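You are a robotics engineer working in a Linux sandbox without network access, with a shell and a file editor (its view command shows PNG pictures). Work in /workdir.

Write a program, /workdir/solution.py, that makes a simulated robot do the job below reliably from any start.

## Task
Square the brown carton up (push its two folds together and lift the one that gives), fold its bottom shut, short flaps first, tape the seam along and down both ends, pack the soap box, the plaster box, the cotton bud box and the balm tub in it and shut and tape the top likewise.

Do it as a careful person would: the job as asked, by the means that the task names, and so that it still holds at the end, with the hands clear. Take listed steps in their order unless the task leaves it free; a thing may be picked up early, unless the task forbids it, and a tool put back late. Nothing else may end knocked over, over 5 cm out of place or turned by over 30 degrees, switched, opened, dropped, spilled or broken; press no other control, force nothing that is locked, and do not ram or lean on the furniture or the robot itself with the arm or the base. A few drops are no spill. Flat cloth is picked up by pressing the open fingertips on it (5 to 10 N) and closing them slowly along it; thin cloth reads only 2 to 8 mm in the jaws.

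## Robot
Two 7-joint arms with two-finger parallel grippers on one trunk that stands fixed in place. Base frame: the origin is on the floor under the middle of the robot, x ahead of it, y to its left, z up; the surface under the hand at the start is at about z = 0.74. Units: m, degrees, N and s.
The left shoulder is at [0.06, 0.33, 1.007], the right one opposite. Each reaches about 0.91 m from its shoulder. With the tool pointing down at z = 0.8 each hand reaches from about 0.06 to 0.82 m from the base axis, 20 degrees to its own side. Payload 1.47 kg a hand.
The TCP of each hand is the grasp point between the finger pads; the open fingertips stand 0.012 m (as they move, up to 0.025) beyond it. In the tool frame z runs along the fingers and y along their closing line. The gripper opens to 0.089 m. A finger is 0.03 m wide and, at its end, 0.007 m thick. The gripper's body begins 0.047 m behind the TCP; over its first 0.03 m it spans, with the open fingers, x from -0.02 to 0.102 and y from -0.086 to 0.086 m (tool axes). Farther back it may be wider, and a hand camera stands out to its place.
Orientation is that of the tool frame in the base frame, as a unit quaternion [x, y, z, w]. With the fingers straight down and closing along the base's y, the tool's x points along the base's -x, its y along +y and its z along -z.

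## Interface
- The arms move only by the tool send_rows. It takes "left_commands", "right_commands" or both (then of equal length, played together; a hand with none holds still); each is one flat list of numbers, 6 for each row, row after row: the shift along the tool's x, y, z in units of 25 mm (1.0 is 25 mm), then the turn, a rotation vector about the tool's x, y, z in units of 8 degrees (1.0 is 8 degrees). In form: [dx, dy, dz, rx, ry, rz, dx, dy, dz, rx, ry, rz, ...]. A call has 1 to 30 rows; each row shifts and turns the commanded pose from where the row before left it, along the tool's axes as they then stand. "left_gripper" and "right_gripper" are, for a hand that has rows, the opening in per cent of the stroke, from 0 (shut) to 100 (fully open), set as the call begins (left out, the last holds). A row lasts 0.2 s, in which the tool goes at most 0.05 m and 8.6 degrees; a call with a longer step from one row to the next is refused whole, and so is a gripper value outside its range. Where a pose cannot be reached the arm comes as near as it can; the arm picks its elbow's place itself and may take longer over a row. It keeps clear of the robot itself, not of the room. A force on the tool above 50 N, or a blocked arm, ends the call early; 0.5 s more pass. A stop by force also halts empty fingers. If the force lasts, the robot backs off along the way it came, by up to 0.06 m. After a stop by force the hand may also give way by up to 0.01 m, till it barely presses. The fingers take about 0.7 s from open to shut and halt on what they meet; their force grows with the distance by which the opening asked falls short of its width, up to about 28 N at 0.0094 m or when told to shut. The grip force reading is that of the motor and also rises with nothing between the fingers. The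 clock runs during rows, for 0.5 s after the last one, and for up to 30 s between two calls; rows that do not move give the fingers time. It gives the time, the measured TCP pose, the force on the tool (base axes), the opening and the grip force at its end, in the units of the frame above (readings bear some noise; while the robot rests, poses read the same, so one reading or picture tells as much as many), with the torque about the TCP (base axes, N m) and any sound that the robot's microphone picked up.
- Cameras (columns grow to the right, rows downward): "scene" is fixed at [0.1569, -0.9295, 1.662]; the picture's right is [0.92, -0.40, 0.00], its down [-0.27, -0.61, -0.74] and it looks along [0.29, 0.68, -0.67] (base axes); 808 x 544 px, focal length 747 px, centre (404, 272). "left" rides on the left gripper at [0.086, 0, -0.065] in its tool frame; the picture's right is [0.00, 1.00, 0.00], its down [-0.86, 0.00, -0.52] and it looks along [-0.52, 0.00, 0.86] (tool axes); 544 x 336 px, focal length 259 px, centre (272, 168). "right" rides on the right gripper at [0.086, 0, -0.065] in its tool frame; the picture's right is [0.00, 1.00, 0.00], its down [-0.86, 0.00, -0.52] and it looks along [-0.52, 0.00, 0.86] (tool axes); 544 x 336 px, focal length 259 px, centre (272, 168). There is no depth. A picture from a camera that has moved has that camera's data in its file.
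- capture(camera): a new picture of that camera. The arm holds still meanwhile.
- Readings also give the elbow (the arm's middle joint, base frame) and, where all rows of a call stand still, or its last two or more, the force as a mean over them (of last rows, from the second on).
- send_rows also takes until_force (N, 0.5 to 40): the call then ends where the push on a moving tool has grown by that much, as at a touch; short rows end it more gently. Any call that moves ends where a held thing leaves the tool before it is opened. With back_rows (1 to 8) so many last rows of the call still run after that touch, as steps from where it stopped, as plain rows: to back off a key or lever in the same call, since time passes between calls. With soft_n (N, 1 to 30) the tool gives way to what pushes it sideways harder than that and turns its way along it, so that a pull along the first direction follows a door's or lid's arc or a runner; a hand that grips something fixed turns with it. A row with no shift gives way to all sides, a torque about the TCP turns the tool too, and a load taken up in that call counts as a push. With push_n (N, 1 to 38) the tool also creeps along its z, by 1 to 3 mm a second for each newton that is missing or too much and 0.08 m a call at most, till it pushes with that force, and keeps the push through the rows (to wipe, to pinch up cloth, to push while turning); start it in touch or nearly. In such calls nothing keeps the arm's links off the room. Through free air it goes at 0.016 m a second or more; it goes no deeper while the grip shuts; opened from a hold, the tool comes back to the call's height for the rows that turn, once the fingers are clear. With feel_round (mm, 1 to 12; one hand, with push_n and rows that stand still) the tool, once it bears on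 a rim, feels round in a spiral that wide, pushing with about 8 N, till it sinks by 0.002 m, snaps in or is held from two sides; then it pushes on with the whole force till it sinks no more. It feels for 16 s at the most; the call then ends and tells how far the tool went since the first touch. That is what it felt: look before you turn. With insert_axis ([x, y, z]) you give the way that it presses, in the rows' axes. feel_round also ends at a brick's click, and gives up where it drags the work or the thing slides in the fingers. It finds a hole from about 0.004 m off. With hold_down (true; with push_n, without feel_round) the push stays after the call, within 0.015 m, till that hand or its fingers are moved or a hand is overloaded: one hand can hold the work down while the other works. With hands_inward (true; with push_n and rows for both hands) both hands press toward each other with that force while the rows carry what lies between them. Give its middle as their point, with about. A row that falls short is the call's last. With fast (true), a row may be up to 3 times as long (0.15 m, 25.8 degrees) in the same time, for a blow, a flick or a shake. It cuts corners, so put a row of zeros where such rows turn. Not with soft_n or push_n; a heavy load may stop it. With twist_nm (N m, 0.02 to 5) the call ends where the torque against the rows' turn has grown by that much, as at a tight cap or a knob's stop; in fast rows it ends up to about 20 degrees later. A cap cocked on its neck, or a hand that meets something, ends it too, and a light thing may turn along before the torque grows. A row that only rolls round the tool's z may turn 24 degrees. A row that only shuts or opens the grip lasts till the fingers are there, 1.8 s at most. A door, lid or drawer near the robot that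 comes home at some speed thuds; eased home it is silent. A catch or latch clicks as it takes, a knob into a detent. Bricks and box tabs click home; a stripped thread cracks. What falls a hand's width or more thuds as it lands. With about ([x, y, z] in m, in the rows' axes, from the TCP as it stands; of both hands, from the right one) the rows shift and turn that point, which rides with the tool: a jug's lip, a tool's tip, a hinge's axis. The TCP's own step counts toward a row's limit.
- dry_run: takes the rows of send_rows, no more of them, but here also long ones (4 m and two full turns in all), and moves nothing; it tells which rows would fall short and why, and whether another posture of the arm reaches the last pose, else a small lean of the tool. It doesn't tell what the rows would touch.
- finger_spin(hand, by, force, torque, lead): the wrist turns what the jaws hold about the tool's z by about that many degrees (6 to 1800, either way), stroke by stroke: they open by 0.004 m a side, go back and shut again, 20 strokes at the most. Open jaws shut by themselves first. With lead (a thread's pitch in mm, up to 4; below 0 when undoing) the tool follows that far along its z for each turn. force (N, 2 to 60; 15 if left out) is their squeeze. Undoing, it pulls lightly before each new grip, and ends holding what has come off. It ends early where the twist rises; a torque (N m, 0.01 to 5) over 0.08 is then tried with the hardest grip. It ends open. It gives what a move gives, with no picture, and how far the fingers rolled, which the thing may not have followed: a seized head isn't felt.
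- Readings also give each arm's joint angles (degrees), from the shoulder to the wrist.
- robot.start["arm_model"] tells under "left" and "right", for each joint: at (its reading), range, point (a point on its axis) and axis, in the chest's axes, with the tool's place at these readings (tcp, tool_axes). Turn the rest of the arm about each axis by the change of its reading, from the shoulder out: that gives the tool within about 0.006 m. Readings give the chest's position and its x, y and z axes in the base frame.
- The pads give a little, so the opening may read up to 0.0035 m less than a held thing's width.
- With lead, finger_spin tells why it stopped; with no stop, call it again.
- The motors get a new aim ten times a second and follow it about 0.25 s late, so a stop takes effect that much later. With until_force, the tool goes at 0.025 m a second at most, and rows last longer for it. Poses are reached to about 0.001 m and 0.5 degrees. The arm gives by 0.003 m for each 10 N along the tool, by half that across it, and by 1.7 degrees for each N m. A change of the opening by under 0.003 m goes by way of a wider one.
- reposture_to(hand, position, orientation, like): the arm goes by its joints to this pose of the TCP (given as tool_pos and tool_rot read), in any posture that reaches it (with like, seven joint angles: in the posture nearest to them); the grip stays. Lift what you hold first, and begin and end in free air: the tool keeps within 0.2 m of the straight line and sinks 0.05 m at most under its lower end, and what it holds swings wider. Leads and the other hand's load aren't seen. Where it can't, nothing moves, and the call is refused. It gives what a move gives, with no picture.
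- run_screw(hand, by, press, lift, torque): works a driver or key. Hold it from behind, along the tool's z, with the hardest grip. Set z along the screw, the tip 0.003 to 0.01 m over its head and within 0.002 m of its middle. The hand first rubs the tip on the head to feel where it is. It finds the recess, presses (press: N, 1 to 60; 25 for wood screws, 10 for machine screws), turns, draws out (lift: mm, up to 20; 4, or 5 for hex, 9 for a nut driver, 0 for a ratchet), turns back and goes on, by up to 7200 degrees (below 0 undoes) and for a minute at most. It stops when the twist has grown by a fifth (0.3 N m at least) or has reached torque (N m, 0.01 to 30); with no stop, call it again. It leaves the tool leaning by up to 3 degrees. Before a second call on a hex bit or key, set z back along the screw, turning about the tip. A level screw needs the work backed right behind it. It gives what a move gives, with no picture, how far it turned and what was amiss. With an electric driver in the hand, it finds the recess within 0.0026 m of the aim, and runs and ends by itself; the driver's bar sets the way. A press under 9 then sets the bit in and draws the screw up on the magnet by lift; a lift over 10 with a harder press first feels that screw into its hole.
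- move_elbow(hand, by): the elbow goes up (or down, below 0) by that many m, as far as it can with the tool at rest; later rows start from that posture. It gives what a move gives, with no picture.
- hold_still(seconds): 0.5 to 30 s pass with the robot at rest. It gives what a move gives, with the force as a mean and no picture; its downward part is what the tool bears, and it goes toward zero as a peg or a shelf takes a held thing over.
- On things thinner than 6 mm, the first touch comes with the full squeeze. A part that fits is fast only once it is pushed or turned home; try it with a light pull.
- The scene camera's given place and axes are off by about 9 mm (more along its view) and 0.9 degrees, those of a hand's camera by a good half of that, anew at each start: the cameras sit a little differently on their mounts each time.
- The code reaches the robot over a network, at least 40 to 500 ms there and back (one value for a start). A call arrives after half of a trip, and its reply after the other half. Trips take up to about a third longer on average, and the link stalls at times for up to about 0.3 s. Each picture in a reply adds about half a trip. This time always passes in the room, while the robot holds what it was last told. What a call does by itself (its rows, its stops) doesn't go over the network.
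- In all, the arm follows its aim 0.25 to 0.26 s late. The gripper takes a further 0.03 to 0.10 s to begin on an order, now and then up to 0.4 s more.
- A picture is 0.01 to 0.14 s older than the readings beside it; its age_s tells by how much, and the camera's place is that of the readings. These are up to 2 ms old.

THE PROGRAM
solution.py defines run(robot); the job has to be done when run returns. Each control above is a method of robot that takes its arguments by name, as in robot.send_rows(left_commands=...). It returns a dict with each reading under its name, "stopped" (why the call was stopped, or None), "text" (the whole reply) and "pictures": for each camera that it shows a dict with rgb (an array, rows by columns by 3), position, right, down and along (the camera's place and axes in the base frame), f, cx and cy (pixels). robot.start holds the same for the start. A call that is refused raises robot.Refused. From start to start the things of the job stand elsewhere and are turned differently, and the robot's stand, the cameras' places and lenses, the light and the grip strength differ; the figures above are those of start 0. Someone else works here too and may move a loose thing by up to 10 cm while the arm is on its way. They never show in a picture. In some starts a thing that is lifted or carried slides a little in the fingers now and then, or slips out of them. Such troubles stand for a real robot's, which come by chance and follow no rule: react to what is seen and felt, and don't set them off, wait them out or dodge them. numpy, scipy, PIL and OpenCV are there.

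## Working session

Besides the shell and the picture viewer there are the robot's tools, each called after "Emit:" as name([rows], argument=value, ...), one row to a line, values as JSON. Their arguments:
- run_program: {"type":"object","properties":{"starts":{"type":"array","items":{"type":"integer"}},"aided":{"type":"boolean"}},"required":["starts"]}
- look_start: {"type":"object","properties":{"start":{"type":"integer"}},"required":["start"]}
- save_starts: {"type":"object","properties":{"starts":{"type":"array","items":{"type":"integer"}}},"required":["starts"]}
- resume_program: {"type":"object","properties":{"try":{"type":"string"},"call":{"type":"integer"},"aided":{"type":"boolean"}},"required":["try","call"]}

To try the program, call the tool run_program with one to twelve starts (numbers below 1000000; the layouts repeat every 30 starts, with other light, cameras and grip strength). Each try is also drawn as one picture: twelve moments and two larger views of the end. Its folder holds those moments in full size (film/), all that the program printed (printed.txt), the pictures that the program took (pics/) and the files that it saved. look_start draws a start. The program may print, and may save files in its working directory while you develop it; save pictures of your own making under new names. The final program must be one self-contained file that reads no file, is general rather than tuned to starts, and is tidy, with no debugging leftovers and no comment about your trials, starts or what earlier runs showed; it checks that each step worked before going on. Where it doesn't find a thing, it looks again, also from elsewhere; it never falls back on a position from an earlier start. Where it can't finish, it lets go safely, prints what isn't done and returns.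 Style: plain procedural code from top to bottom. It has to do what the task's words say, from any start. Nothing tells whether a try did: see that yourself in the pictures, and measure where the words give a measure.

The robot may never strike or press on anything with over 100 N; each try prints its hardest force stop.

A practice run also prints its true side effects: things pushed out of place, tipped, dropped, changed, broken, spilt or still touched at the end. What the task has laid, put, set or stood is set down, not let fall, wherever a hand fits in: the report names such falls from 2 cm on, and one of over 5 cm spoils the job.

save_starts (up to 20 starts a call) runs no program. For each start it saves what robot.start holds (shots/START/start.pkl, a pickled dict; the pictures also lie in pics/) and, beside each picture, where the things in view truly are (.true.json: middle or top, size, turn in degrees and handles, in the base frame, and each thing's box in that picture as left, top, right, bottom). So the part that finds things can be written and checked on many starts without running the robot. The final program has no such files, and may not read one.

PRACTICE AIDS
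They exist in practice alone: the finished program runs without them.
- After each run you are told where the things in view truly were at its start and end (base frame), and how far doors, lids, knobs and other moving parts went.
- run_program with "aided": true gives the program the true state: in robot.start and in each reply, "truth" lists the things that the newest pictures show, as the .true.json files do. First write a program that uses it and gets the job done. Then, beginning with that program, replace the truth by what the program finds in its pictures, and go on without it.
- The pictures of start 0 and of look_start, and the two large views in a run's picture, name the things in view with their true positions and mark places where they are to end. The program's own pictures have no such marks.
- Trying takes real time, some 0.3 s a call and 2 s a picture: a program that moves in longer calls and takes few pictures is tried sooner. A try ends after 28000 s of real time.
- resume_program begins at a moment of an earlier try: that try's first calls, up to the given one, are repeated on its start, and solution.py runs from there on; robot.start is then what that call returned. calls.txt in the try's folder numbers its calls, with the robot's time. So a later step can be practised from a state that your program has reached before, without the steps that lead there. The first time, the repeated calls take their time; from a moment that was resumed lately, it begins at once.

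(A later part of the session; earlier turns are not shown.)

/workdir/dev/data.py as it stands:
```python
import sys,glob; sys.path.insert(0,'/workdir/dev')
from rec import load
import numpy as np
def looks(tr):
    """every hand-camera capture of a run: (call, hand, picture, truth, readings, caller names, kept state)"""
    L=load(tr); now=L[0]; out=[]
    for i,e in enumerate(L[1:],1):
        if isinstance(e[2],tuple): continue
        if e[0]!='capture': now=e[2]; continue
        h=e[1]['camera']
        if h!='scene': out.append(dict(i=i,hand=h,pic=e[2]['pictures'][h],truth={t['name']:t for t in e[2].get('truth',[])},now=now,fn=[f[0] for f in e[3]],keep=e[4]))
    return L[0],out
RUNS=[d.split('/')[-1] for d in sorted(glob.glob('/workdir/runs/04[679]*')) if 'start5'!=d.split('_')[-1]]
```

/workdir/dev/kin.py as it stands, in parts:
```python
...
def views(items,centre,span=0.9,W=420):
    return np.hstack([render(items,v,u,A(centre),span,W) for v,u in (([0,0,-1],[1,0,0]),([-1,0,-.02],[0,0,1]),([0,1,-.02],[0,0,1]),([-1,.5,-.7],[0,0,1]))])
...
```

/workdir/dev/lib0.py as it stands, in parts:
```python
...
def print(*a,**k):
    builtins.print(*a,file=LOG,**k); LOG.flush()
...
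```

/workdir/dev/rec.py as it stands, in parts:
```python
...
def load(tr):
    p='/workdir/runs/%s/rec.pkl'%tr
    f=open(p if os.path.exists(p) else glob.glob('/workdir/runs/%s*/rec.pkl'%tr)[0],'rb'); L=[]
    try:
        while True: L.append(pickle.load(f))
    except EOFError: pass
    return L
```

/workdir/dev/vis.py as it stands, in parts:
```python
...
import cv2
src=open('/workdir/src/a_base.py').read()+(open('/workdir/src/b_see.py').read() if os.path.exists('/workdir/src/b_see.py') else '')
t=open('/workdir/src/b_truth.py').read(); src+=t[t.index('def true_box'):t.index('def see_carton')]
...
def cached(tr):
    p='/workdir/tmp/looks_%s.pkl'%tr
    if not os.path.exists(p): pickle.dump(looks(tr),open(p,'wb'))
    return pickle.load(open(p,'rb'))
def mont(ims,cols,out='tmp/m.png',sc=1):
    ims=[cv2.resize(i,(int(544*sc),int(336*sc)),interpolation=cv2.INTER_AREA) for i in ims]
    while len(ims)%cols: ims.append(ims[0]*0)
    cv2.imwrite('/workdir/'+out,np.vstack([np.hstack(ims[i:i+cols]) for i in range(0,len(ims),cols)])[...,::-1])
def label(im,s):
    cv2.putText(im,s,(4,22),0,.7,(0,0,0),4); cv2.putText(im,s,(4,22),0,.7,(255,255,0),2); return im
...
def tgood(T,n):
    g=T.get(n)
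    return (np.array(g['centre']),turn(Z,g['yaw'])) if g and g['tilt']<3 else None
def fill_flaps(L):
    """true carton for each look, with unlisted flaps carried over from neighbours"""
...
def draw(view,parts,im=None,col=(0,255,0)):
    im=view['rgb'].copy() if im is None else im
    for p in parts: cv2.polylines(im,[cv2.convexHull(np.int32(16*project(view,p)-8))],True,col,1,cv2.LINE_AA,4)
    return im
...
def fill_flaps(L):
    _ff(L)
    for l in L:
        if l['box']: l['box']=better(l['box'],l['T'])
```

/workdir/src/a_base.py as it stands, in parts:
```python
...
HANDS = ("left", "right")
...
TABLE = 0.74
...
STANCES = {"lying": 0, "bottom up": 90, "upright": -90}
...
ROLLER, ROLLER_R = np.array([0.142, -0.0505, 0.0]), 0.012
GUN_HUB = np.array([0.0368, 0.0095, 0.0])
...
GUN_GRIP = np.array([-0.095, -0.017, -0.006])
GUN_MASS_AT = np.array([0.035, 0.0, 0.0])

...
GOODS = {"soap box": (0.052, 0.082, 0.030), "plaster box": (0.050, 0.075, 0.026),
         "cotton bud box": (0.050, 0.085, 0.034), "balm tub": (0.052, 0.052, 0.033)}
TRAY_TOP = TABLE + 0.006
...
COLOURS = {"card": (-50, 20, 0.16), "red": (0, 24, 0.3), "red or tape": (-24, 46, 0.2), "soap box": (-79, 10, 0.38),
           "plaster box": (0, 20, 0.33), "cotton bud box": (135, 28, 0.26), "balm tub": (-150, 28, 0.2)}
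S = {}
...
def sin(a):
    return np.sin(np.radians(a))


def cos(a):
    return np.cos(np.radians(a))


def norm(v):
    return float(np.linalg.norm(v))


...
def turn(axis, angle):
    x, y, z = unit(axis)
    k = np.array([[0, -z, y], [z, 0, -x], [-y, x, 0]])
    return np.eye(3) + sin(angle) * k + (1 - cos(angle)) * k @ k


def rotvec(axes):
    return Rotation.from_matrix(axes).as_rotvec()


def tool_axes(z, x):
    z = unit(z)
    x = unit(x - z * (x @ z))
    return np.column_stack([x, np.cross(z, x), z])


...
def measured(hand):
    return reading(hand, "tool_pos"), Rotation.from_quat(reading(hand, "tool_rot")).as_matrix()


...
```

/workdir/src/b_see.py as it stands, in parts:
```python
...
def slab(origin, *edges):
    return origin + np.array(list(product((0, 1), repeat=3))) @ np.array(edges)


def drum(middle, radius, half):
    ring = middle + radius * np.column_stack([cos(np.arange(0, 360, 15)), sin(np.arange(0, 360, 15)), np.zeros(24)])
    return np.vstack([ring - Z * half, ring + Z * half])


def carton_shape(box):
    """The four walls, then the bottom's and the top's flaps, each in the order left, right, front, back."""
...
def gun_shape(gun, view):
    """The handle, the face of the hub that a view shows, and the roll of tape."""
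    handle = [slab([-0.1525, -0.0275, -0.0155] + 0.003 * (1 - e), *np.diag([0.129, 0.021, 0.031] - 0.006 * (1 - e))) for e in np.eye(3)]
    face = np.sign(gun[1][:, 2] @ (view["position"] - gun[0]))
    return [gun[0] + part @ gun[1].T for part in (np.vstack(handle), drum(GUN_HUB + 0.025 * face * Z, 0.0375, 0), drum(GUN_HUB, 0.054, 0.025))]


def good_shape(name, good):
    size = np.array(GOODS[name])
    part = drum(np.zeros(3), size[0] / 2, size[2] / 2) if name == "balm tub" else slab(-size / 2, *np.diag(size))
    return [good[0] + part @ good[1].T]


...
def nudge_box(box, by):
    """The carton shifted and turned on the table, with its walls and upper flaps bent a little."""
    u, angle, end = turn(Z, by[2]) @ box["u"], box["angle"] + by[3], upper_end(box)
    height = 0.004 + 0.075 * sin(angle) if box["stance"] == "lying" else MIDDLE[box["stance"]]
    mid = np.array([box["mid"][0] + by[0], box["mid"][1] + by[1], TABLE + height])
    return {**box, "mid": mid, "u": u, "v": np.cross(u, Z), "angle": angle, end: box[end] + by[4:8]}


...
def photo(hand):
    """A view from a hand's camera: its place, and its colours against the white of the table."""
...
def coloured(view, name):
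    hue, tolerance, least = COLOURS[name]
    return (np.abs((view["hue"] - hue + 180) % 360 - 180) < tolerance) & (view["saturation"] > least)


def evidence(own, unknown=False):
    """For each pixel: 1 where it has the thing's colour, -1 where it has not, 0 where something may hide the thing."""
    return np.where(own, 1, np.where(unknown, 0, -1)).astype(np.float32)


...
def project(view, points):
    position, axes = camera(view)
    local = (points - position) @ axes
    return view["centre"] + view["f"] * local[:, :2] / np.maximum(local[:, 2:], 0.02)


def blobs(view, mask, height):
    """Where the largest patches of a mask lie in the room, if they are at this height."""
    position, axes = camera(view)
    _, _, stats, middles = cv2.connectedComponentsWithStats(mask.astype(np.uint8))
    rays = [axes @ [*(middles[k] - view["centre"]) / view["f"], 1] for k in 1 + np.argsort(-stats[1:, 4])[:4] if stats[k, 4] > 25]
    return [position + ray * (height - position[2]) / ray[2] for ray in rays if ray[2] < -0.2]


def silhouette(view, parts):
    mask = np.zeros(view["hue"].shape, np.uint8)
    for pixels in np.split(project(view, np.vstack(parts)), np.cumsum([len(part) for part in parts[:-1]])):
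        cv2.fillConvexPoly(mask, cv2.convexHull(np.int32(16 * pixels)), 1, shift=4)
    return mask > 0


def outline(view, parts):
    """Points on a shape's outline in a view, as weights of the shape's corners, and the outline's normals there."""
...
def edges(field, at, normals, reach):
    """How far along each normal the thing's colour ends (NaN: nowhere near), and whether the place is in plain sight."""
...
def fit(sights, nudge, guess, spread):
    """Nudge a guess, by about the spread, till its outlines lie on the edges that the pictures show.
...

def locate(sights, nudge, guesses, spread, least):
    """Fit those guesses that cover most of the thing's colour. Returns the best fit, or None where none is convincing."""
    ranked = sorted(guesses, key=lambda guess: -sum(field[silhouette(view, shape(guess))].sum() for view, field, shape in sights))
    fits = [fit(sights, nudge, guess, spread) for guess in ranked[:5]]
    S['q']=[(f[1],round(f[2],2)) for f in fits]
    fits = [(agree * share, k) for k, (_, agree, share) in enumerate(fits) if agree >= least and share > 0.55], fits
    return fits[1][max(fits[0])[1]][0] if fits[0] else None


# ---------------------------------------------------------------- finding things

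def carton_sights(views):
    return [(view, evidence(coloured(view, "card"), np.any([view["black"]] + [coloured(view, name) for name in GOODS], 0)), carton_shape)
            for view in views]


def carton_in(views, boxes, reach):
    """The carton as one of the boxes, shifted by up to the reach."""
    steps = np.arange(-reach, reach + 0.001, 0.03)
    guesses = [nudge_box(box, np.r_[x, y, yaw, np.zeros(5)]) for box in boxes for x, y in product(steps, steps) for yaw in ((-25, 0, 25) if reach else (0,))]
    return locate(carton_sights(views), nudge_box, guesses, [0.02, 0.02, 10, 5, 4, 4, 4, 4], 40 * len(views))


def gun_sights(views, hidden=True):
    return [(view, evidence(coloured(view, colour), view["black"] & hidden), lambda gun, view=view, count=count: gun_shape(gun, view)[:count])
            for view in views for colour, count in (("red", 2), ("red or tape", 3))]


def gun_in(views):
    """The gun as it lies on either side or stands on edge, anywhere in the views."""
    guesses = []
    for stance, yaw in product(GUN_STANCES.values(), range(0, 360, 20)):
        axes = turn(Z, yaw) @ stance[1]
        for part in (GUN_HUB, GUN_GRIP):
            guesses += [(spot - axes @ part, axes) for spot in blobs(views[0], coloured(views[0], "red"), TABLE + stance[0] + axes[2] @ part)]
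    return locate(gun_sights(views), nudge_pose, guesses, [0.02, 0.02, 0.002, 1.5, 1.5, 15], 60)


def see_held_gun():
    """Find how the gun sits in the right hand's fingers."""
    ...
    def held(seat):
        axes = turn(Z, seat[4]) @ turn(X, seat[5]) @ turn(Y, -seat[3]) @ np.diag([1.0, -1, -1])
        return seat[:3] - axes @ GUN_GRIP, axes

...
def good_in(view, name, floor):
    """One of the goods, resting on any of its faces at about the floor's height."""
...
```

```bash
cd /workdir && python - <<'E'
s=open('/workdir/src/a_base.py').read()
s=s.replace('''def rotvec(axes):''','''def rotvec(axes):''')
s=s.replace('''GUN_MASS_AT =''','''# The ways that it can rest on the table: which way is up in its axes, and the height of its origin.
GUN_STANCES = {"flat": ((0, 0, 1), 0.029), "upside down": ((0, 0, -1), 0.028), "roll up": ((0.12, 0.99, 0), 0.045),
               "nose up": ((0.36, -0.93, 0), 0.0495), "handle up": ((-0.77, -0.64, 0), 0.088)}
GUN_MASS_AT =''')
open('/workdir/src/a_base.py','w').write(s)
s=open('/workdir/src/b_see.py').read()
s=s.replace('''    for stance, yaw in product(GUN_STANCES.values(), range(0, 360, 20)):
        axes = turn(Z, yaw) @ stance[1]
        for part in (GUN_HUB, GUN_GRIP):
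            guesses += [(spot - axes @ part, axes) for spot in blobs(views[0], coloured(views[0], "red"), TABLE + stance[0] + axes[2] @ part)]
''','''    for (up, height), part in product(GUN_STANCES.values(), (GUN_HUB, GUN_GRIP)):
        axes = tool_axes(up, X).T
        for spot, yaw in product(blobs(views[0], coloured(views[0], "red"), TABLE + height + axes[2] @ part), range(0, 360, 20)):
            guesses.append((spot - turn(Z, yaw) @ axes @ part, turn(Z, yaw) @ axes))
''')
open('/workdir/src/b_see.py','w').write(s)
E
cat >> dev/vis.py <<'E'
class Cam:
    def capture(s,camera): return {'pictures':{camera:s.pic}}
S['robot']=Cam()
def develop(h,pic):
    S['robot'].pic=pic; v=photo(h); v['rgb']=pic['rgb']; return v
def marks_img(view,parts,field,reach=6,gain=4):
    im=view['rgb'].copy(); im=(im*.8).astype(np.uint8); im[field>0]=(im[field>0]*[1.25,1.2,1]).clip(0,255); im[field==0]=(im[field==0]*[1,1,2]).clip(0,255)
    w,n=outline(view,parts)
    if len(w):
        at=project(view,w@np.vstack(parts)); o,_=edges(field,at,n,reach)
        for p,k,d in zip(at,n,o):
            if np.isfinite(d): cv2.line(im,tuple(np.int32(p*16)),tuple(np.int32((p+k*d*gain)*16)),(0,255,0) if d>0 else (255,0,255),1,cv2.LINE_AA,4)
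            else: cv2.circle(im,tuple(np.int32(p*16)),16,(255,0,0),-1,cv2.LINE_AA,4)
    return im
def yaw(u): return -np.degrees(np.arctan2(u[0],u[1]))
def prep(tr):
    M=pickle.load(open('/workdir/tmp/mounts.pkl','rb')); st,L=cached(tr); fill_flaps(L); S['white']={}; S['mount']={h:M[tr,h] for h in HANDS}
    for l in L: l['v']=develop(l['hand'],l['pic'])
    return st,L
np.set_printoptions(suppress=True,linewidth=200)
E
cat > tmp/v10.py <<'E'
exec(open('/workdir/dev/vis.py').read())
import time; rng=np.random.default_rng(0); E={}
for tr in RUNS:
    st,L=prep(tr)
    for k,l in enumerate(L):
        if 'see_carton' not in l['fn'] or not l['box']: continue
        if k and L[k-1]['i']==l['i']-1 and 'see_carton' in L[k-1]['fn']: continue
        U=[l]+[o for o in L[k+1:k+2] if o['i']==l['i']+1 and 'see_carton' in o['fn']]
        b=l['box']; b['bottom']=np.array(b['bottom']); b['top']=np.array(b['top'])
        g=nudge_box(b,np.r_[rng.normal(0,1,4)*[.008,.008,3,2 if b['angle']>10 else 0],np.zeros(4)])
        t=time.time(); r=carton_in([u['v'] for u in U],[g],0); t=time.time()-t
        key=([f for f in l['fn'] if f not in('shut_and_tape',)][0],len(U),b['stance'])
        if r is None: print('FAIL',tr,l['i'],key,S['q']); continue
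        e=np.r_[(r['mid']-b['mid'])*1e3,yaw(r['u'])-yaw(b['u']),r['angle']-b['angle'],*S['q'][0],t]
        E.setdefault(key,[]).append(e)
        if np.abs(e[:2]).max()>3.5 or abs(e[3])>2: print('off',tr,l['i'],key,e.round(1))
for k,e in E.items():
    e=np.array(e); print(k,len(e),'mean',e.mean(0)[:5].round(1),'sd',e.std(0)[:5].round(1),'agree min',e[:,5].min(),'share min',e[:,6].min(),'t %.2f'%e[:,7].mean())
E
python tmp/v10.py
```

```text
off 047_start2 12 ('square_up', 2, 'lying') [ -5.8   0.9  -4.4  -0.   -3.6 180.    0.9   0.1]
off 047_start9 12 ('square_up', 2, 'lying') [ -7.5   1.3  -5.8  -0.1  -4.7 196.    0.9   0.2]
FAIL 049_start52 80 ('fold_long_flaps', 2, 'bottom up') [(214, np.float64(0.54))]
off 049_start53 13 ('square_up', 2, 'lying') [-10.    1.3  -4.9  -0.2  -4.  197.    0.9   0.2]
off 049_start54 14 ('square_up', 2, 'lying') [ -5.7   1.3  -2.8  -0.1  -2.4 225.    0.9   0.1]
('survey', 2, 'lying') 21 mean [-0.2 -0.4 -0.1  0.1 -0.3] sd [0.2 0.6 1.  0.1 0.8] agree min 193.0 share min 0.99 t 0.14
('square_up', 2, 'lying') 42 mean [-0.7 -0.1 -0.3  0.  -0.3] sd [2.3 0.7 1.5 0.1 1.2] agree min 158.0 share min 0.71 t 0.15
('quarter_turn', 2, 'lying') 43 mean [ 0.1 -0.3  0.3  0.   0.2] sd [0.7 0.5 0.1 0.2 0.2] agree min 224.0 share min 0.81 t 0.15
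('quarter_turn', 2, 'bottom up') 32 mean [-0.3 -0.3 -0.3  0.1  0.1] sd [0.6 0.3 0.1 0.2 0.2] agree min 168.0 share min 0.88 t 0.15
('fold_short_flaps', 2, 'bottom up') 42 mean [-0.2 -0.5 -0.3  0.1  0. ] sd [0.8 0.6 0.  0.2 0.6] agree min 220.0 share min 0.71 t 0.15
('fold_long_flaps', 2, 'bottom up') 18 mean [ 0.3 -0.6 -0.3  0.1  0. ] sd [0.8 0.9 0.  0.2 0.1] agree min 215.0 share min 0.57 t 0.16
('fold_long_flaps', 1, 'bottom up') 19 mean [-0.4 -0.1 -0.1 -0.1 -0.6] sd [0.4 0.9 0.  0.3 0.7] agree min 70.0 share min 0.74 t 0.08
('approach_carton', 2, 'bottom up') 11 mean [-0.2 -0.1 -0.2  0.   0.1] sd [0.5 0.3 0.  0.2 0.2] agree min 166.0 share min 0.87 t 0.14
('quarter_turn', 2, 'upright') 9 mean [ 0.  -0.3  0.1 -0.1  0. ] sd [0.3 0.3 0.  0.2 0.1] agree min 160.0 share min 0.94 t 0.14
('pack', 2, 'upright') 36 mean [ 0.2  0.6  0.  -0.  -0.2] sd [1.  0.5 0.  0.3 1. ] agree min 163.0 share min 0.67 t 0.15
('fold_short_flaps', 2, 'upright') 18 mean [ 0.3 -0.4  0.1 -0.1  0. ] sd [0.8 0.5 0.1 0.2 1. ] agree min 200.0 share min 0.7 t 0.14
('fold_long_flaps', 2, 'upright') 9 mean [ 0.3 -1.5  0.2  0.2 -0.5] sd [0.9 1.  0.  0.1 0.5] agree min 210.0 share min 0.65 t 0.15
('fold_long_flaps', 1, 'upright') 9 mean [-0.2  0.7  0.3  0.1  0.2] sd [0.7 0.9 0.  0.1 0.4] agree min 70.0 share min 0.78 t 0.07
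('approach_carton', 2, 'upright') 7 mean [ 0.2 -0.6  0.3  0.  -0.2] sd [0.4 0.3 0.1 0.1 0.3] agree min 164.0 share min 0.94 t 0.14
```

```bash
cd /workdir && python - <<'E'
s=open('/workdir/src/b_see.py').read()
s=s.replace('''box["angle"] + by[3], upper_end''','''box["angle"] + by[3] * sin(box["angle"]), upper_end''')
s=s.replace("share > 0.55","share > 0.45")
open('/workdir/src/b_see.py','w').write(s)
E
cat > tmp/v11.py <<'E'
exec(open('/workdir/dev/vis.py').read())
import time; rng=np.random.default_rng(0); E={}
for tr in RUNS[int(sys.argv[1])::2]:
    st,L=prep(tr)
    for k,l in enumerate(L):
        if 'see_carton' not in l['fn'] or not l['box']: continue
        if k and L[k-1]['i']==l['i']-1 and 'see_carton' in L[k-1]['fn']: continue
        U=[l]+[o for o in L[k+1:k+2] if o['i']==l['i']+1 and 'see_carton' in o['fn']]
        b=l['box']; b['bottom']=np.array(b['bottom']); b['top']=np.array(b['top']); V=[u['v'] for u in U]
        key=([f for f in l['fn'] if f not in('shut_and_tape',)][0],len(U),b['stance'])
        a=rng.uniform(0,360); g=nudge_box(b,np.r_[np.array([cos(a),sin(a)])*rng.uniform(.04,.1),rng.normal(0,8),np.zeros(5)])
        r=carton_in(V,[g],0)
        if r is not None and norm(r['mid']-b['mid'])>.005: print('FALSE OK',tr,l['i'],key,((r['mid']-b['mid'])*1e3).round(),S['q'])
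        if rng.random()<.35:
            t=time.time(); r=carton_in(V,[dict(g,stance=s) for s in STANCES] if b['angle']>60 else [g],.09); t=time.time()-t
            if r is None or r['stance']!=b['stance'] or norm(r['mid']-b['mid'])>.004: print('SEARCH FAIL',tr,l['i'],key,r and (r['stance'],((r['mid']-b['mid'])*1e3).round()),S['q'])
            E.setdefault(key,[]).append(t)
print({k:(len(e),round(np.mean(e),1)) for k,e in E.items()})
E
(python tmp/v11.py 0 > tmp/o0.txt & python tmp/v11.py 1 > tmp/o1.txt; wait); cat tmp/o0.txt tmp/o1.txt | sed 's/np.float64//g' | cut -c1-260
```

```text
FALSE OK 046_start0 271 ('pack', 2, 'upright') [-2.  7.  0.] [(189, (0.71))]
FALSE OK 046_start0 370 ('fold_long_flaps', 1, 'upright') [  0. -93.   0.] [(76, (0.53))]
FALSE OK 047_start23 6 ('survey', 2, 'lying') [  1. -88.   0.] [(114, (0.47))]
FALSE OK 049_start34 7 ('survey', 2, 'lying') [-0. 62.  0.] [(129, (0.48))]
FALSE OK 049_start40 73 ('fold_short_flaps', 2, 'bottom up') [-1. -5. -0.] [(171, (0.55))]
FALSE OK 049_start54 230 ('pack', 2, 'upright') [-0. 66.  0.] [(120, (0.46))]
SEARCH FAIL 049_start54 282 ('pack', 2, 'upright') None [(80, (0.35)), (50, (0.28)), (17, (0.09)), (58, (0.27)), (82, (0.35))]
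SEARCH FAIL 049_start57 284 ('pack', 2, 'upright') None [(83, (0.33)), (78, (0.32)), (56, (0.33)), (48, (0.25)), (42, (0.23))]
{('survey', 2, 'lying'): (3, (0.6)), ('square_up', 2, 'lying'): (7, (0.8)), ('quarter_turn', 2, 'lying'): (6, (0.9)), ('fold_long_flaps', 1, 'bottom up'): (4, (0.5)), ('quarter_turn', 2, 'bottom up'): (6, (1.1)), ('quarter_turn', 2, 'upright'): (2, (0.9)), ('p
FALSE OK 047_start2 7 ('survey', 2, 'lying') [ -0. -71.   0.] [(114, (0.55))]
FALSE OK 047_start2 91 ('fold_long_flaps', 1, 'bottom up') [-20.   7.  -0.] [(44, (0.52))]
FALSE OK 047_start22 92 ('fold_long_flaps', 1, 'bottom up') [ -7. -68.  -0.] [(50, (0.47))]
FALSE OK 049_start31 7 ('survey', 2, 'lying') [ -1. -92.   0.] [(94, (0.51))]
FALSE OK 049_start33 352 ('fold_long_flaps', 2, 'upright') [ 1. -6.  0.] [(226, (0.7))]
{('survey', 2, 'lying'): (1, (0.5)), ('square_up', 2, 'lying'): (5, (0.8)), ('quarter_turn', 2, 'lying'): (7, (1.0)), ('fold_short_flaps', 2, 'bottom up'): (5, (0.9)), ('fold_long_flaps', 2, 'bottom up'): (5, (1.0)), ('quarter_turn', 2, 'bottom up'): (2, (1.1)
```

```bash
cd /workdir && python - <<'E'
s=open('/workdir/src/b_see.py').read()
a=s.index('def locate'); b=s.index('# ---------------------------------------------------------------- finding things')
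s=s[:a]+'''def locate(sights, nudge, guesses, spread, least):
    """Fit the first guess and those that cover most of the thing's colour. Returns the best fit, or None where it does not convince."""
    if not guesses:
        return None
    ranked = sorted(guesses[1:], key=lambda guess: -sum(field[silhouette(view, shape(guess))].sum() for view, field, shape in sights))
    best = max((fit(sights, nudge, guess, spread) for guess in guesses[:1] + ranked[:5]), key=lambda result: result[1] * result[2])
    found, agree, share = fit(sights, nudge, best[0], spread)
    S['q']=(agree,round(float(share),2))
    return found if agree >= least and share > 0.5 else None


'''+s[b:]
a=s.index('def carton_in'); b=s.index('def gun_sights')
s=s[:a]+'''def carton_in(views, boxes, reach=0.12):
    """The carton as one of the boxes, shifted by up to the reach."""
    steps = np.arange(-reach, reach + 0.001, 0.03)
    guesses = [nudge_box(box, np.r_[x, y, yaw, np.zeros(5)]) for box, x, y, yaw in product(boxes, steps, steps, (-25, 0, 25))]
    return locate(carton_sights(views), nudge_box, boxes + guesses, [0.02, 0.02, 10, 5, 4, 4, 4, 4], 50 * len(views))


'''+s[b:]
open('/workdir/src/b_see.py','w').write(s)
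E
cat > tmp/v12.py <<'E'
exec(open('/workdir/dev/vis.py').read())
import time; E={}; ims=[]
for tr in RUNS[int(sys.argv[1])::2]:
    st,L=prep(tr)
    T={t['name']:t for t in st.get('truth',[])}
    g0=tgood(T,'red tape gun') or next((tgood(l['truth'],'red tape gun') for l in L if tgood(l['truth'],'red tape gun')),None)
    for k,l in enumerate(L):
        v=l['v']; S['now']=l['now']; S['robot'].pic=l['pic']; t=time.time(); S['q']=None
        if 'see_gun' in l['fn']:
            g=tgood(l['truth'],'red tape gun') or (g0 if l['i']<104 else None)
            if not g: continue
            r=gun_in([v]); key='gun '+('far' if v['position'][2]>1.05 else 'near')
            e=r and np.r_[(r[0]+r[1]@GUN_GRIP-g[0]-g[1]@GUN_GRIP)*1e3,np.degrees(rotvec(r[1]@g[1].T))]
            sh=r and gun_shape(r,v)
        elif 'see_held_gun' in l['fn']:
            tt=l['truth'].get('red tape gun'); key='held'
            if not tt: continue
            try: see_held_gun(); r=S['held']
            except Trouble: r=None
            P,R=measured('right'); c=R.T@(np.array(tt['centre'])-P); hh=R.T@(np.array(tt['handles'][0])-P); d=c-hh
            tau=np.degrees(np.arctan2(d[2],d[0])); G=turn(Y,-tau)@np.diag([1.,-1,-1])
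            e=r and np.r_[(r[0]+r[1]@ROLLER-c-G@ROLLER)*1e3,np.degrees(rotvec(r[1]@G.T))]
            sh=r and gun_shape((P+R@r[0],R@r[1]),v)
        elif 'see_good' in l['fn'] or 'see_packed' in l['fn']:
            for n in GOODS:
                g=tgood(l['truth'],n)
                if not g: continue
                px=project(v,good_shape(n,g)[0]); 
                if px.min()<0 or px[:,0].max()>544 or px[:,1].max()>336: continue
                inbox=g[0][1]<.12
                if inbox!=('see_packed' in l['fn']): continue
                t=time.time(); S['q']=None; r=good_in(v,n,TRAY_TOP+.001*inbox); key=n+(' in' if inbox else ' far' if v['position'][2]>1.05 else ' near')
                if r:
                    ang=(yaw(r[1][:,1])-yaw(g[1][:,1])+90)%180-90
                    e=np.r_[(r[0]-g[0])*1e3,np.degrees(np.arccos(min(1,abs(r[1][2,2])))),0,ang*(n!='balm tub')]
                    E.setdefault(key,[]).append(np.r_[e,S['q'],time.time()-t])
                if not r or np.abs(e).max()>4:
                    print(tr,l['i'],key,r and e.round(1),S['q']); ims.append(label(draw(v,good_shape(n,r)) if r else v['rgb'].copy(),'%s %d %s'%(tr[-2:],l['i'],n)))
            continue
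        else: continue
        if r: E.setdefault(key,[]).append(np.r_[e,S['q'],time.time()-t])
        if not r or np.abs(e).max()>4.5:
            print(tr,l['i'],key,r and e.round(1),S['q']); ims.append(label(draw(v,sh) if r else v['rgb'].copy(),'%s %d'%(tr[-2:],l['i'])))
for k,e in sorted(E.items()):
    e=np.array(e); print(k,len(e),'med',np.median(e,0)[:6].round(1),'mad',(1.5*np.median(np.abs(e-np.median(e,0)),0))[:6].round(1),'agree min',e[:,6].min(),'share min',e[:,7].min(),'t %.2f'%e[:,8].mean())
mont(ims[:20],4,'tmp/m%s.png'%sys.argv[1],.7)
E
(python tmp/v12.py 0 > tmp/o0.txt 2>&1 & python tmp/v12.py 1 > tmp/o1.txt 2>&1; wait); cat tmp/o0.txt  | cut -c1-200; wc -l tmp/o1.txt
```

```text
046_start0 109 held [-10.8   1.9   3.2  -0.5  -3.2   0.6] (131, 0.53)
046_start0 114 held [-4.9  2.3 -1.5 -0.5 -2.2  0.1] (190, 0.78)
046_start0 171 held [-5.   0.8 -0.1 -0.5 -1.7  0.4] (145, 0.59)
049_start32 108 held [-5.9  0.7 -4.8 -0.8 -2.4  0.6] (175, 0.7)
049_start32 168 held [-2.6  1.8 -4.5 -1.  -1.4 -0.1] (167, 0.67)
049_start32 221 soap box far None (8, 0.47)
049_start32 224 balm tub near None (10, 0.83)
049_start32 373 held [-7.  -0.3  1.7 -0.4 -2.2  0.4] (179, 0.63)
049_start34 98 gun near [   0.1   -1.2   11.5 -174.6  -41.1   -0.1] (174, 0.97)
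049_start40 105 held [-10.3   1.1  -0.3  -0.5  -3.8  -0. ] (131, 0.54)
049_start40 111 held [-6.6  0.9  1.1 -0.4 -2.8 -0.6] (183, 0.75)
049_start40 222 soap box far None (4, 0.4)
049_start40 245 soap box in [ 2.5 -4.9  0.8  0.2  0.  -0.3] (51, 0.96)
049_start40 250 plaster box far None (10, 0.91)
049_start40 271 soap box in [ 2.6 -4.   1.1  0.2  0.  -0.4] (53, 1.0)
049_start40 376 held [-11.    0.1   1.4  -0.5  -3.8   0.1] (125, 0.51)
049_start40 382 held [-6.   0.3  2.3 -0.4 -2.5 -0.6] (179, 0.73)
049_start40 438 held None (122, 0.5)
049_start52 98 gun near None (52, 0.32)
049_start54 105 held [-10.1   0.9  -1.1  -0.5  -3.5   0.8] (174, 0.74)
049_start54 164 held [-2.3  2.2 -6.2 -0.9 -2.2 -0.1] (169, 0.7)
049_start54 371 held [-8.4  2.2 -1.2 -0.6 -3.   0.3] (172, 0.69)
049_start54 433 held [-1.2  2.2 -6.4 -0.9 -1.5  0.2] (169, 0.69)
049_start57 106 held [-6.9 -0.1 -1.1 -0.2 -2.4 -0. ] (132, 0.53)
049_start57 221 soap box far [ 15.8 -15.4  26.   89.9   0.  -45.8] (15, 0.56)
049_start57 373 held [-7.7 -0.5  0.6 -0.2 -2.5  0. ] (148, 0.53)
balm tub far 20 med [-1.2  0.6  0.6  0.   0.   0. ] mad [1.4 2.1 0.1 0.  0.  0. ] agree min 18.0 share min 0.95 t 0.08
balm tub in 5 med [ 0.1  0.4 -1.5  0.1  0.   0. ] mad [0.8 1.  0.2 0.  0.  0. ] agree min 32.0 share min 0.6 t 0.08
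balm tub near 13 med [-1.3 -0.1 -0.8  0.1  0.   0. ] mad [0.8 1.3 1.5 0.1 0.  0. ] agree min 13.0 share min 0.76 t 0.08
cotton bud box far 15 med [-1.   0.6  0.5  0.1  0.   0.1] mad [1.  1.4 0.2 0.1 0.  0.8] agree min 18.0 share min 0.82 t 0.07
cotton bud box in 10 med [1.1 1.6 0.5 0.1 0.  0.3] mad [0.6 0.4 0.5 0.1 0.  0.2] agree min 36.0 share min 0.77 t 0.07
cotton bud box near 5 med [-0.1 -0.4  0.5  0.2  0.   0. ] mad [0.4 1.1 1.2 0.1 0.  0.2] agree min 49.0 share min 0.79 t 0.07
gun far 16 med [ 0.  -0.5 -0.4 -0.1  0.2  0.1] mad [0.8 0.7 0.8 0.5 0.5 0.3] agree min 107.0 share min 0.86 t 0.44
gun near 19 med [ 1.2 -0.2  1.8 -0.2  0.3 -0.1] mad [1.1 1.  1.  0.2 0.6 0.1] agree min 174.0 share min 0.86 t 0.43
held 27 med [-3.6  1.4 -1.5 -0.5 -1.9  0. ] mad [3.6 1.1 3.2 0.2 0.7 0.3] agree min 125.0 share min 0.51 t 0.44
plaster box far 9 med [-1.7  0.4  0.1  0.1  0.   0.2] mad [1.1 1.5 0.3 0.  0.  0.6] agree min 24.0 share min 0.92 t 0.08
plaster box in 5 med [-1.8 -2.7  0.2  0.3  0.   0.4] mad [1.7 0.5 0.1 0.1 0.  0.2] agree min 42.0 share min 0.89 t 0.08
plaster box near 10 med [-0.5 -0.8 -0.1  0.1  0.   0.2] mad [1.4 1.1 0.6 0.  0.  0.4] agree min 43.0 share min 0.96 t 0.08
soap box far 3 med [-0.7 -0.8 -0.2  0.   0.  -0.1] mad [3.5 2.6 0.3 0.  0.  1.9] agree min 15.0 share min 0.56 t 0.09
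soap box in 10 med [ 0.3 -1.9  1.   0.2  0.  -0.4] mad [1.8 0.6 0.3 0.1 0.  0.5] agree min 51.0 share min 0.96 t 0.07
soap box near 5 med [-0.8 -0.7 -0.5  0.1  0.  -0.1] mad [1.4 0.3 0.2 0.1 0.  0.3] agree min 13.0 share min 0.76 t 0.08
32 tmp/o1.txt
```

View /workdir/tmp/m0.png

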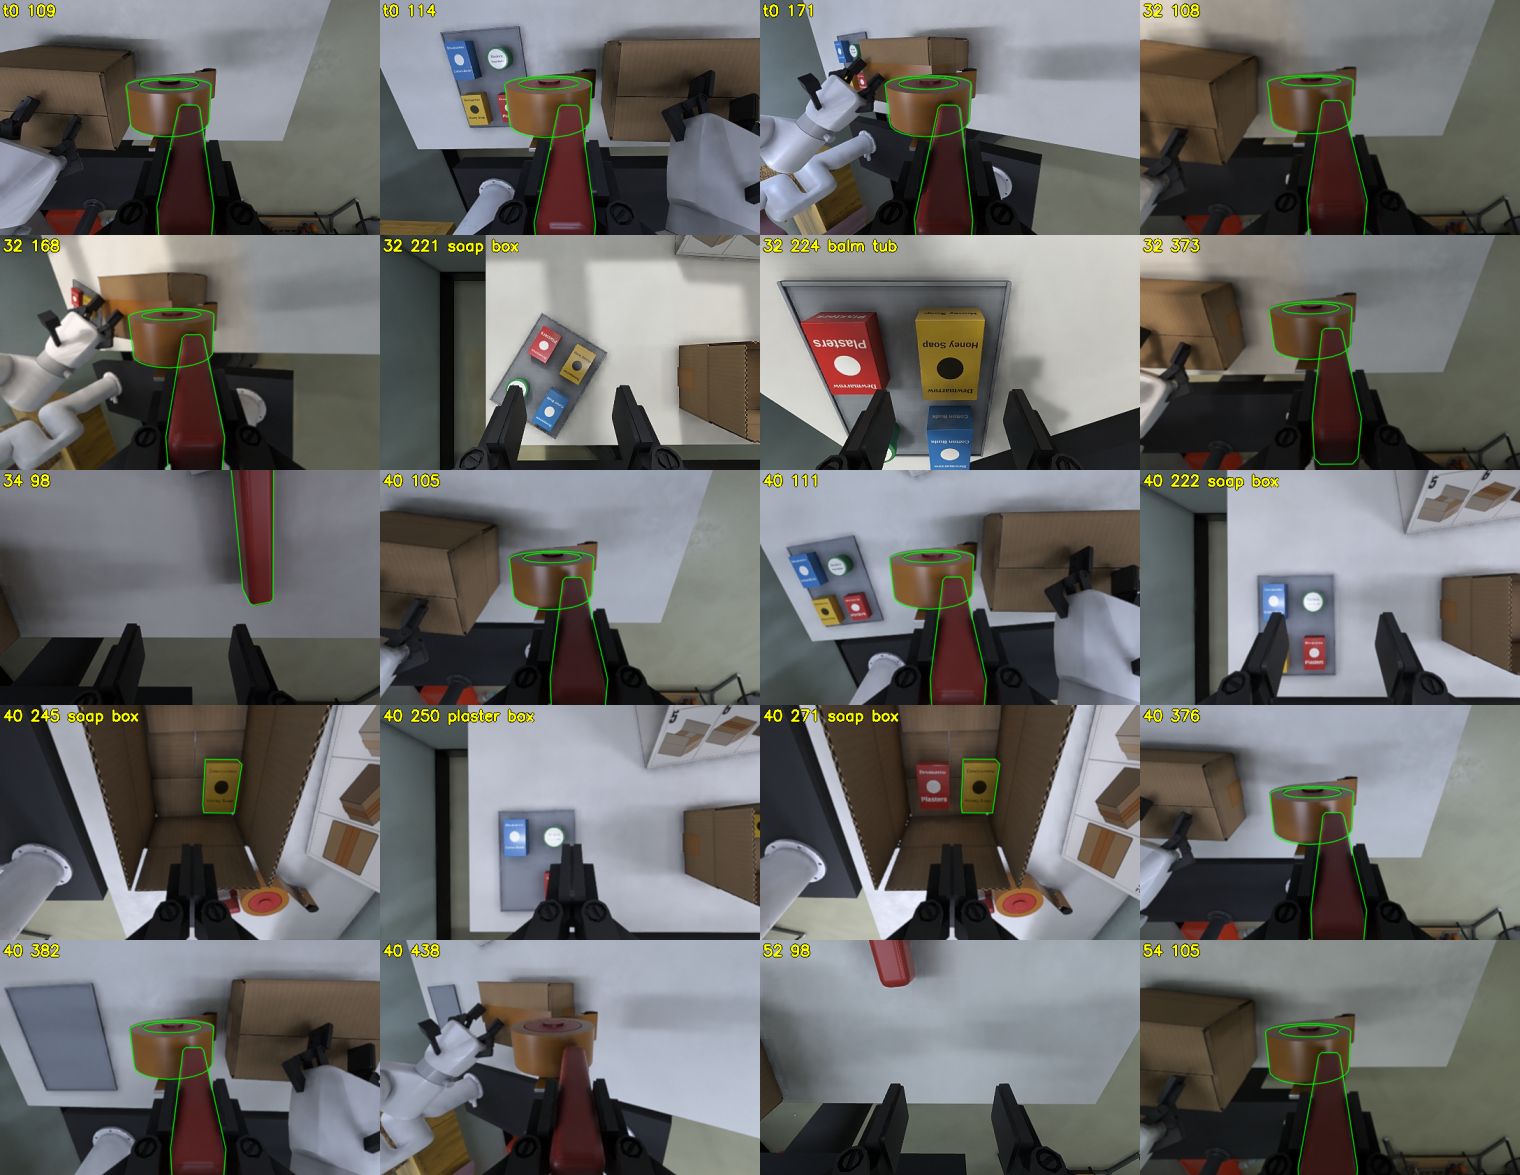

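```bash
cd /workdir && cat > tmp/v13.py <<'E'
exec(open('/workdir/dev/vis.py').read())
# table / card tint along the card direction, per run and hand, over all carton looks
d=np.array([cos(-55),sin(-55)]); ims=[]
for tr in RUNS:
    st,L=prep(tr); o=tr
    for h in HANDS:
        Tb=[];C=[]; worst=(0,None)
        for l in L:
            if l['hand']!=h or not l['box'] or 'see_carton' not in l['fn'] or 'pack' in l['fn']: continue
            v=l['v']; m=silhouette(v,carton_shape(l['box'])).astype(np.uint8); mid=l['box']['mid']
            ring=(cv2.dilate(m,np.ones((15,15)))>0)&(cv2.dilate(m,np.ones((7,7)))==0)&~v['black']&silhouette(v,[slab([mid[0]-.08,-.4,.74],.2*X,.6*Y,0*Z)])
            inn=(cv2.erode(m,np.ones((7,7)))>0)&(cv2.erode(m,np.ones((15,15)))==0)&~v['black']
            s=v['tint']@d
            if ring.sum()>300: Tb.append(np.percentile(s[ring],[10,90]))
            C.append(np.percentile(s[inn],[15,50]))
        o+='  table %.2f..%.2f card %.2f (%.2f)'%(np.min(Tb),np.max(Tb),np.percentile(np.array(C)[:,0],10),np.median(np.array(C)[:,1]))
    print(o)
E
python tmp/v13.py
cat > tmp/v14.py <<'E'
exec(open('/workdir/dev/vis.py').read())
D=[]
for tr in RUNS:
    st,L=prep(tr)
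    for l in L:
        if 'see_held_gun' in l['fn'] and 'red tape gun' in l['truth']: D.append((tr,l,dict(S['mount'])))
pickle.dump(D,open('tmp/held.pkl','wb')); print(len(D))
E
python tmp/v14.py
```

```text
046_start0  table -0.02..0.34 card 0.28 (0.34)  table -0.02..0.07 card 0.28 (0.33)
047_start1  table -0.00..0.13 card 0.32 (0.36)  table -0.03..0.07 card 0.30 (0.34)
047_start10  table -0.01..0.02 card 0.30 (0.34)  table -0.01..0.05 card 0.31 (0.34)
047_start2  table -0.01..0.29 card 0.31 (0.35)  table -0.01..0.06 card 0.31 (0.35)
047_start20  table -0.02..0.29 card 0.27 (0.33)  table -0.02..0.04 card 0.25 (0.34)
047_start22  table -0.00..0.27 card 0.30 (0.35)  table -0.03..0.03 card 0.30 (0.33)
047_start23  table -0.02..0.25 card 0.26 (0.32)  table -0.03..0.03 card 0.25 (0.35)
047_start27  table -0.01..0.32 card 0.31 (0.34)  table -0.02..0.05 card 0.31 (0.35)
047_start9  table -0.02..0.28 card 0.23 (0.32)  table -0.02..0.06 card 0.21 (0.35)
049_start31  table -0.02..0.35 card 0.31 (0.34)  table -0.02..0.06 card 0.31 (0.34)
049_start32  table -0.00..0.35 card 0.30 (0.34)  table -0.01..0.06 card 0.28 (0.33)
049_start33  table -0.02..0.33 card 0.30 (0.33)  table -0.01..0.05 card 0.27 (0.33)
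049_start34  table -0.02..0.29 card 0.29 (0.33)  table -0.06..0.05 card 0.29 (0.34)
049_start39  table -0.05..0.22 card 0.19 (0.29)  table -0.02..0.02 card 0.20 (0.35)
049_start40  table -0.02..0.33 card 0.29 (0.32)  table -0.01..0.07 card 0.30 (0.33)
049_start50  table -0.02..0.30 card 0.28 (0.33)  table -0.02..0.04 card 0.26 (0.34)
049_start52  table -0.02..0.29 card 0.26 (0.32)  table -0.02..0.05 card 0.25 (0.33)
049_start53  table -0.02..0.31 card 0.32 (0.34)  table -0.02..0.04 card 0.31 (0.33)
049_start54  table -0.01..0.32 card 0.27 (0.34)  table -0.03..0.05 card 0.26 (0.34)
049_start56  table -0.02..0.31 card 0.29 (0.33)  table -0.01..0.05 card 0.29 (0.35)
049_start57  table -0.01..0.30 card 0.29 (0.34)  table -0.00..0.05 card 0.26 (0.32)
57
```

```bash
cd /workdir && cat > tmp/v15.py <<'E'
exec(open('/workdir/dev/vis.py').read())
D=pickle.load(open('tmp/held.pkl','rb'))
def band(gun,v):
    eye=gun[1].T@(v['position']-gun[0])-GUN_HUB; a0=np.degrees(np.arctan2(eye[1],eye[0])); w=np.degrees(np.arccos(.054/norm(eye[:2])))
    A=a0+np.linspace(-w,w,9); P=GUN_HUB+.054*np.c_[cos(A),sin(A),0*A]
    return [gun[0]+np.array([p-.025*Z,p+.025*Z,q-.025*Z,q+.025*Z])@gun[1].T for p,q in zip(P,P[1:])]
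def tall(gun,v): return [gun[0]+drum(GUN_HUB+Z*.05,.054,.075)@gun[1].T]
for var in sys.argv[1:]:
    E=[]; ims=[]
    for tr,l,m in D:
        S['mount']=m; v=l['v']; S['now']=l['now']; P,R=measured('right'); tt=l['truth']['red tape gun']
        def held(seat):
            axes = turn(Z, seat[4]) @ turn(X, seat[5]) @ turn(Y, -seat[3]) @ np.diag([1.0, -1, -1])
            return seat[:3] - axes @ GUN_GRIP, axes
        def room(s): h=held(s); return P+R@h[0],R@h[1]
        COLOURS['tape']=(-52,20,.3) if 'o' in var else (-24,46,.2)
        red=coloured(v,'red'); tape=coloured(v,'tape')
        sights=[(v,evidence(red),lambda s:gun_shape(room(s),v)[:1])]
        if 'a' in var: sights.append((v,evidence(tape),lambda s:gun_shape(room(s),v)[::2]))
        if 'b' in var: sights.append((v,evidence(tape|red),lambda s:gun_shape(room(s),v)[:1]+band(room(s),v)))
        if 'c' in var: sights.append((v,evidence(tape|red),lambda s:gun_shape(room(s),v)[:1]+tall(room(s),v)))
        guesses = [np.array([x, 0, z, tilt, 0, 0]) for x, z, tilt in product((-0.018, -0.008, 0.002), (0.015, 0.03, 0.045), range(72, 115, 4))]
        seat=locate(sights,np.add,guesses,[0.008, 0.001, 0.008, 5, 1, 0.7], 60)
        if seat is None: print('none',tr,l['i'],S['q']); continue
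        r=held(seat); c=R.T@(np.array(tt['centre'])-P); hh=R.T@(np.array(tt['handles'][0])-P); d=c-hh
        tau=np.degrees(np.arctan2(d[2],d[0])); G=turn(Y,-tau)@np.diag([1.,-1,-1])
        E.append(np.r_[(r[0]+r[1]@ROLLER-c-G@ROLLER)*1e3,np.degrees(rotvec(r[1]@G.T)),(r[0]-c)*1e3,S['q']])
        if abs(E[-1][0])>6 or abs(E[-1][2])>5: ims+=[label(marks_img(v,s(seat),f),'%s %d %.0f %.0f'%(tr[-2:],l['i'],E[-1][0],E[-1][2])) for v,f,s in sights]
    E=np.array(E); print(var,'mean',E.mean(0)[:9].round(1),'sd',E.std(0)[:9].round(1),'max',np.abs(E).max(0)[:3].round(1),E[:,-2:].min(0))
    if ims: mont(ims[:12],4,'tmp/m%s.png'%var,.8)
E
(python tmp/v15.py a b c > tmp/o0.txt 2>&1 & python tmp/v15.py bo co > tmp/o1.txt 2>&1; wait); cat tmp/o0.txt tmp/o1.txt
```

```text
none 046_start0 171 (93, 0.34)
none 047_start9 170 (78, 0.31)
none 049_start31 172 (91, 0.32)
none 049_start32 168 (80, 0.31)
none 049_start33 172 (105, 0.34)
none 049_start40 167 (99, 0.37)
none 049_start40 438 (86, 0.43)
none 049_start56 168 (89, 0.38)
none 049_start57 168 (76, 0.32)
a mean [-4.4  1.1 -1.8 -0.6 -2.   0.   0.4 -0.4 -0.6] sd [4.2 0.8 2.5 0.2 1.1 0.3 1.7 0.7 2.5] max [11.2  3.   7.6] [111.     0.52]
none 049_start32 168 (66, 0.3)
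none 049_start40 167 (97, 0.5)
none 049_start40 438 (91, 0.47)
b mean [-3.2  1.1 -1.8 -0.6 -1.7  0.1  0.9 -0.4 -0.6] sd [3.5 0.8 2.3 0.2 1.  0.3 1.4 0.7 2.3] max [11.8  3.1  7.7] [104.     0.53]
none 046_start0 109 (101, 0.46)
none 046_start0 171 (103, 0.47)
none 049_start40 105 (108, 0.5)
none 049_start40 167 (102, 0.46)
none 049_start40 376 (102, 0.47)
none 049_start40 438 (87, 0.4)
c mean [-3.9  1.1 -2.1 -0.7 -1.8  0.2  0.7 -0.4 -0.8] sd [4.7 0.9 2.2 0.2 1.3 0.3 1.8 0.7 2. ] max [28.   3.3  9.3] [113.    0.5]
none 049_start56 168 (95, 0.48)
bo mean [-3.   1.  -0.8 -0.6 -1.5  0.1  0.6 -0.4  0.2] sd [3.7 1.2 2.7 0.3 1.  0.3 1.6 0.7 2.8] max [12.9  3.2  7.3] [109.     0.56]
none 046_start0 109 (98, 0.45)
none 046_start0 171 (110, 0.5)
none 049_start40 105 (108, 0.5)
none 049_start40 167 (98, 0.45)
none 049_start40 376 (102, 0.47)
none 049_start40 438 (90, 0.41)
none 049_start56 168 (96, 0.44)
none 049_start57 438 (112, 0.46)
co mean [-3.7  1.1 -1.1 -0.7 -1.6  0.2  0.4 -0.4  0. ] sd [4.8 0.9 2.3 0.2 1.3 0.3 1.8 0.7 2.1] max [27.4  3.6  9.2] [111.    0.5]
```

```bash
cd /workdir && python - <<'E'
import json,glob,numpy as np
o=[]
for f in glob.glob('shots/*/pics/*scene.true.json'):
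    for t in json.load(open(f))['things']:
        if t['name']=='red tape gun':
            a=np.radians(t['yaw']); R=np.array([[np.cos(a),-np.sin(a),0],[np.sin(a),np.cos(a),0],[0,0,1]]); o.append([*(R.T@(np.array(t['handles'][0])-t['centre'])),t['centre'][2],t['tilt']]); T=t
print(np.mean(o,0).round(4),np.std(o,0).round(4),T)
E
```

```text
[-0.0943 -0.0172  0.      0.769   0.    ] [0. 0. 0. 0. 0.] {'name': 'red tape gun', 'centre': [0.581, -0.468, 0.769], 'size': [0.307, 0.125, 0.058], 'yaw': 6.0, 'tilt': 0, 'foot_top_z': [0.74, 0.798], 'handles': [[0.489, -0.495, 0.769]], 'box': [337, 63, 475, 116]}
```

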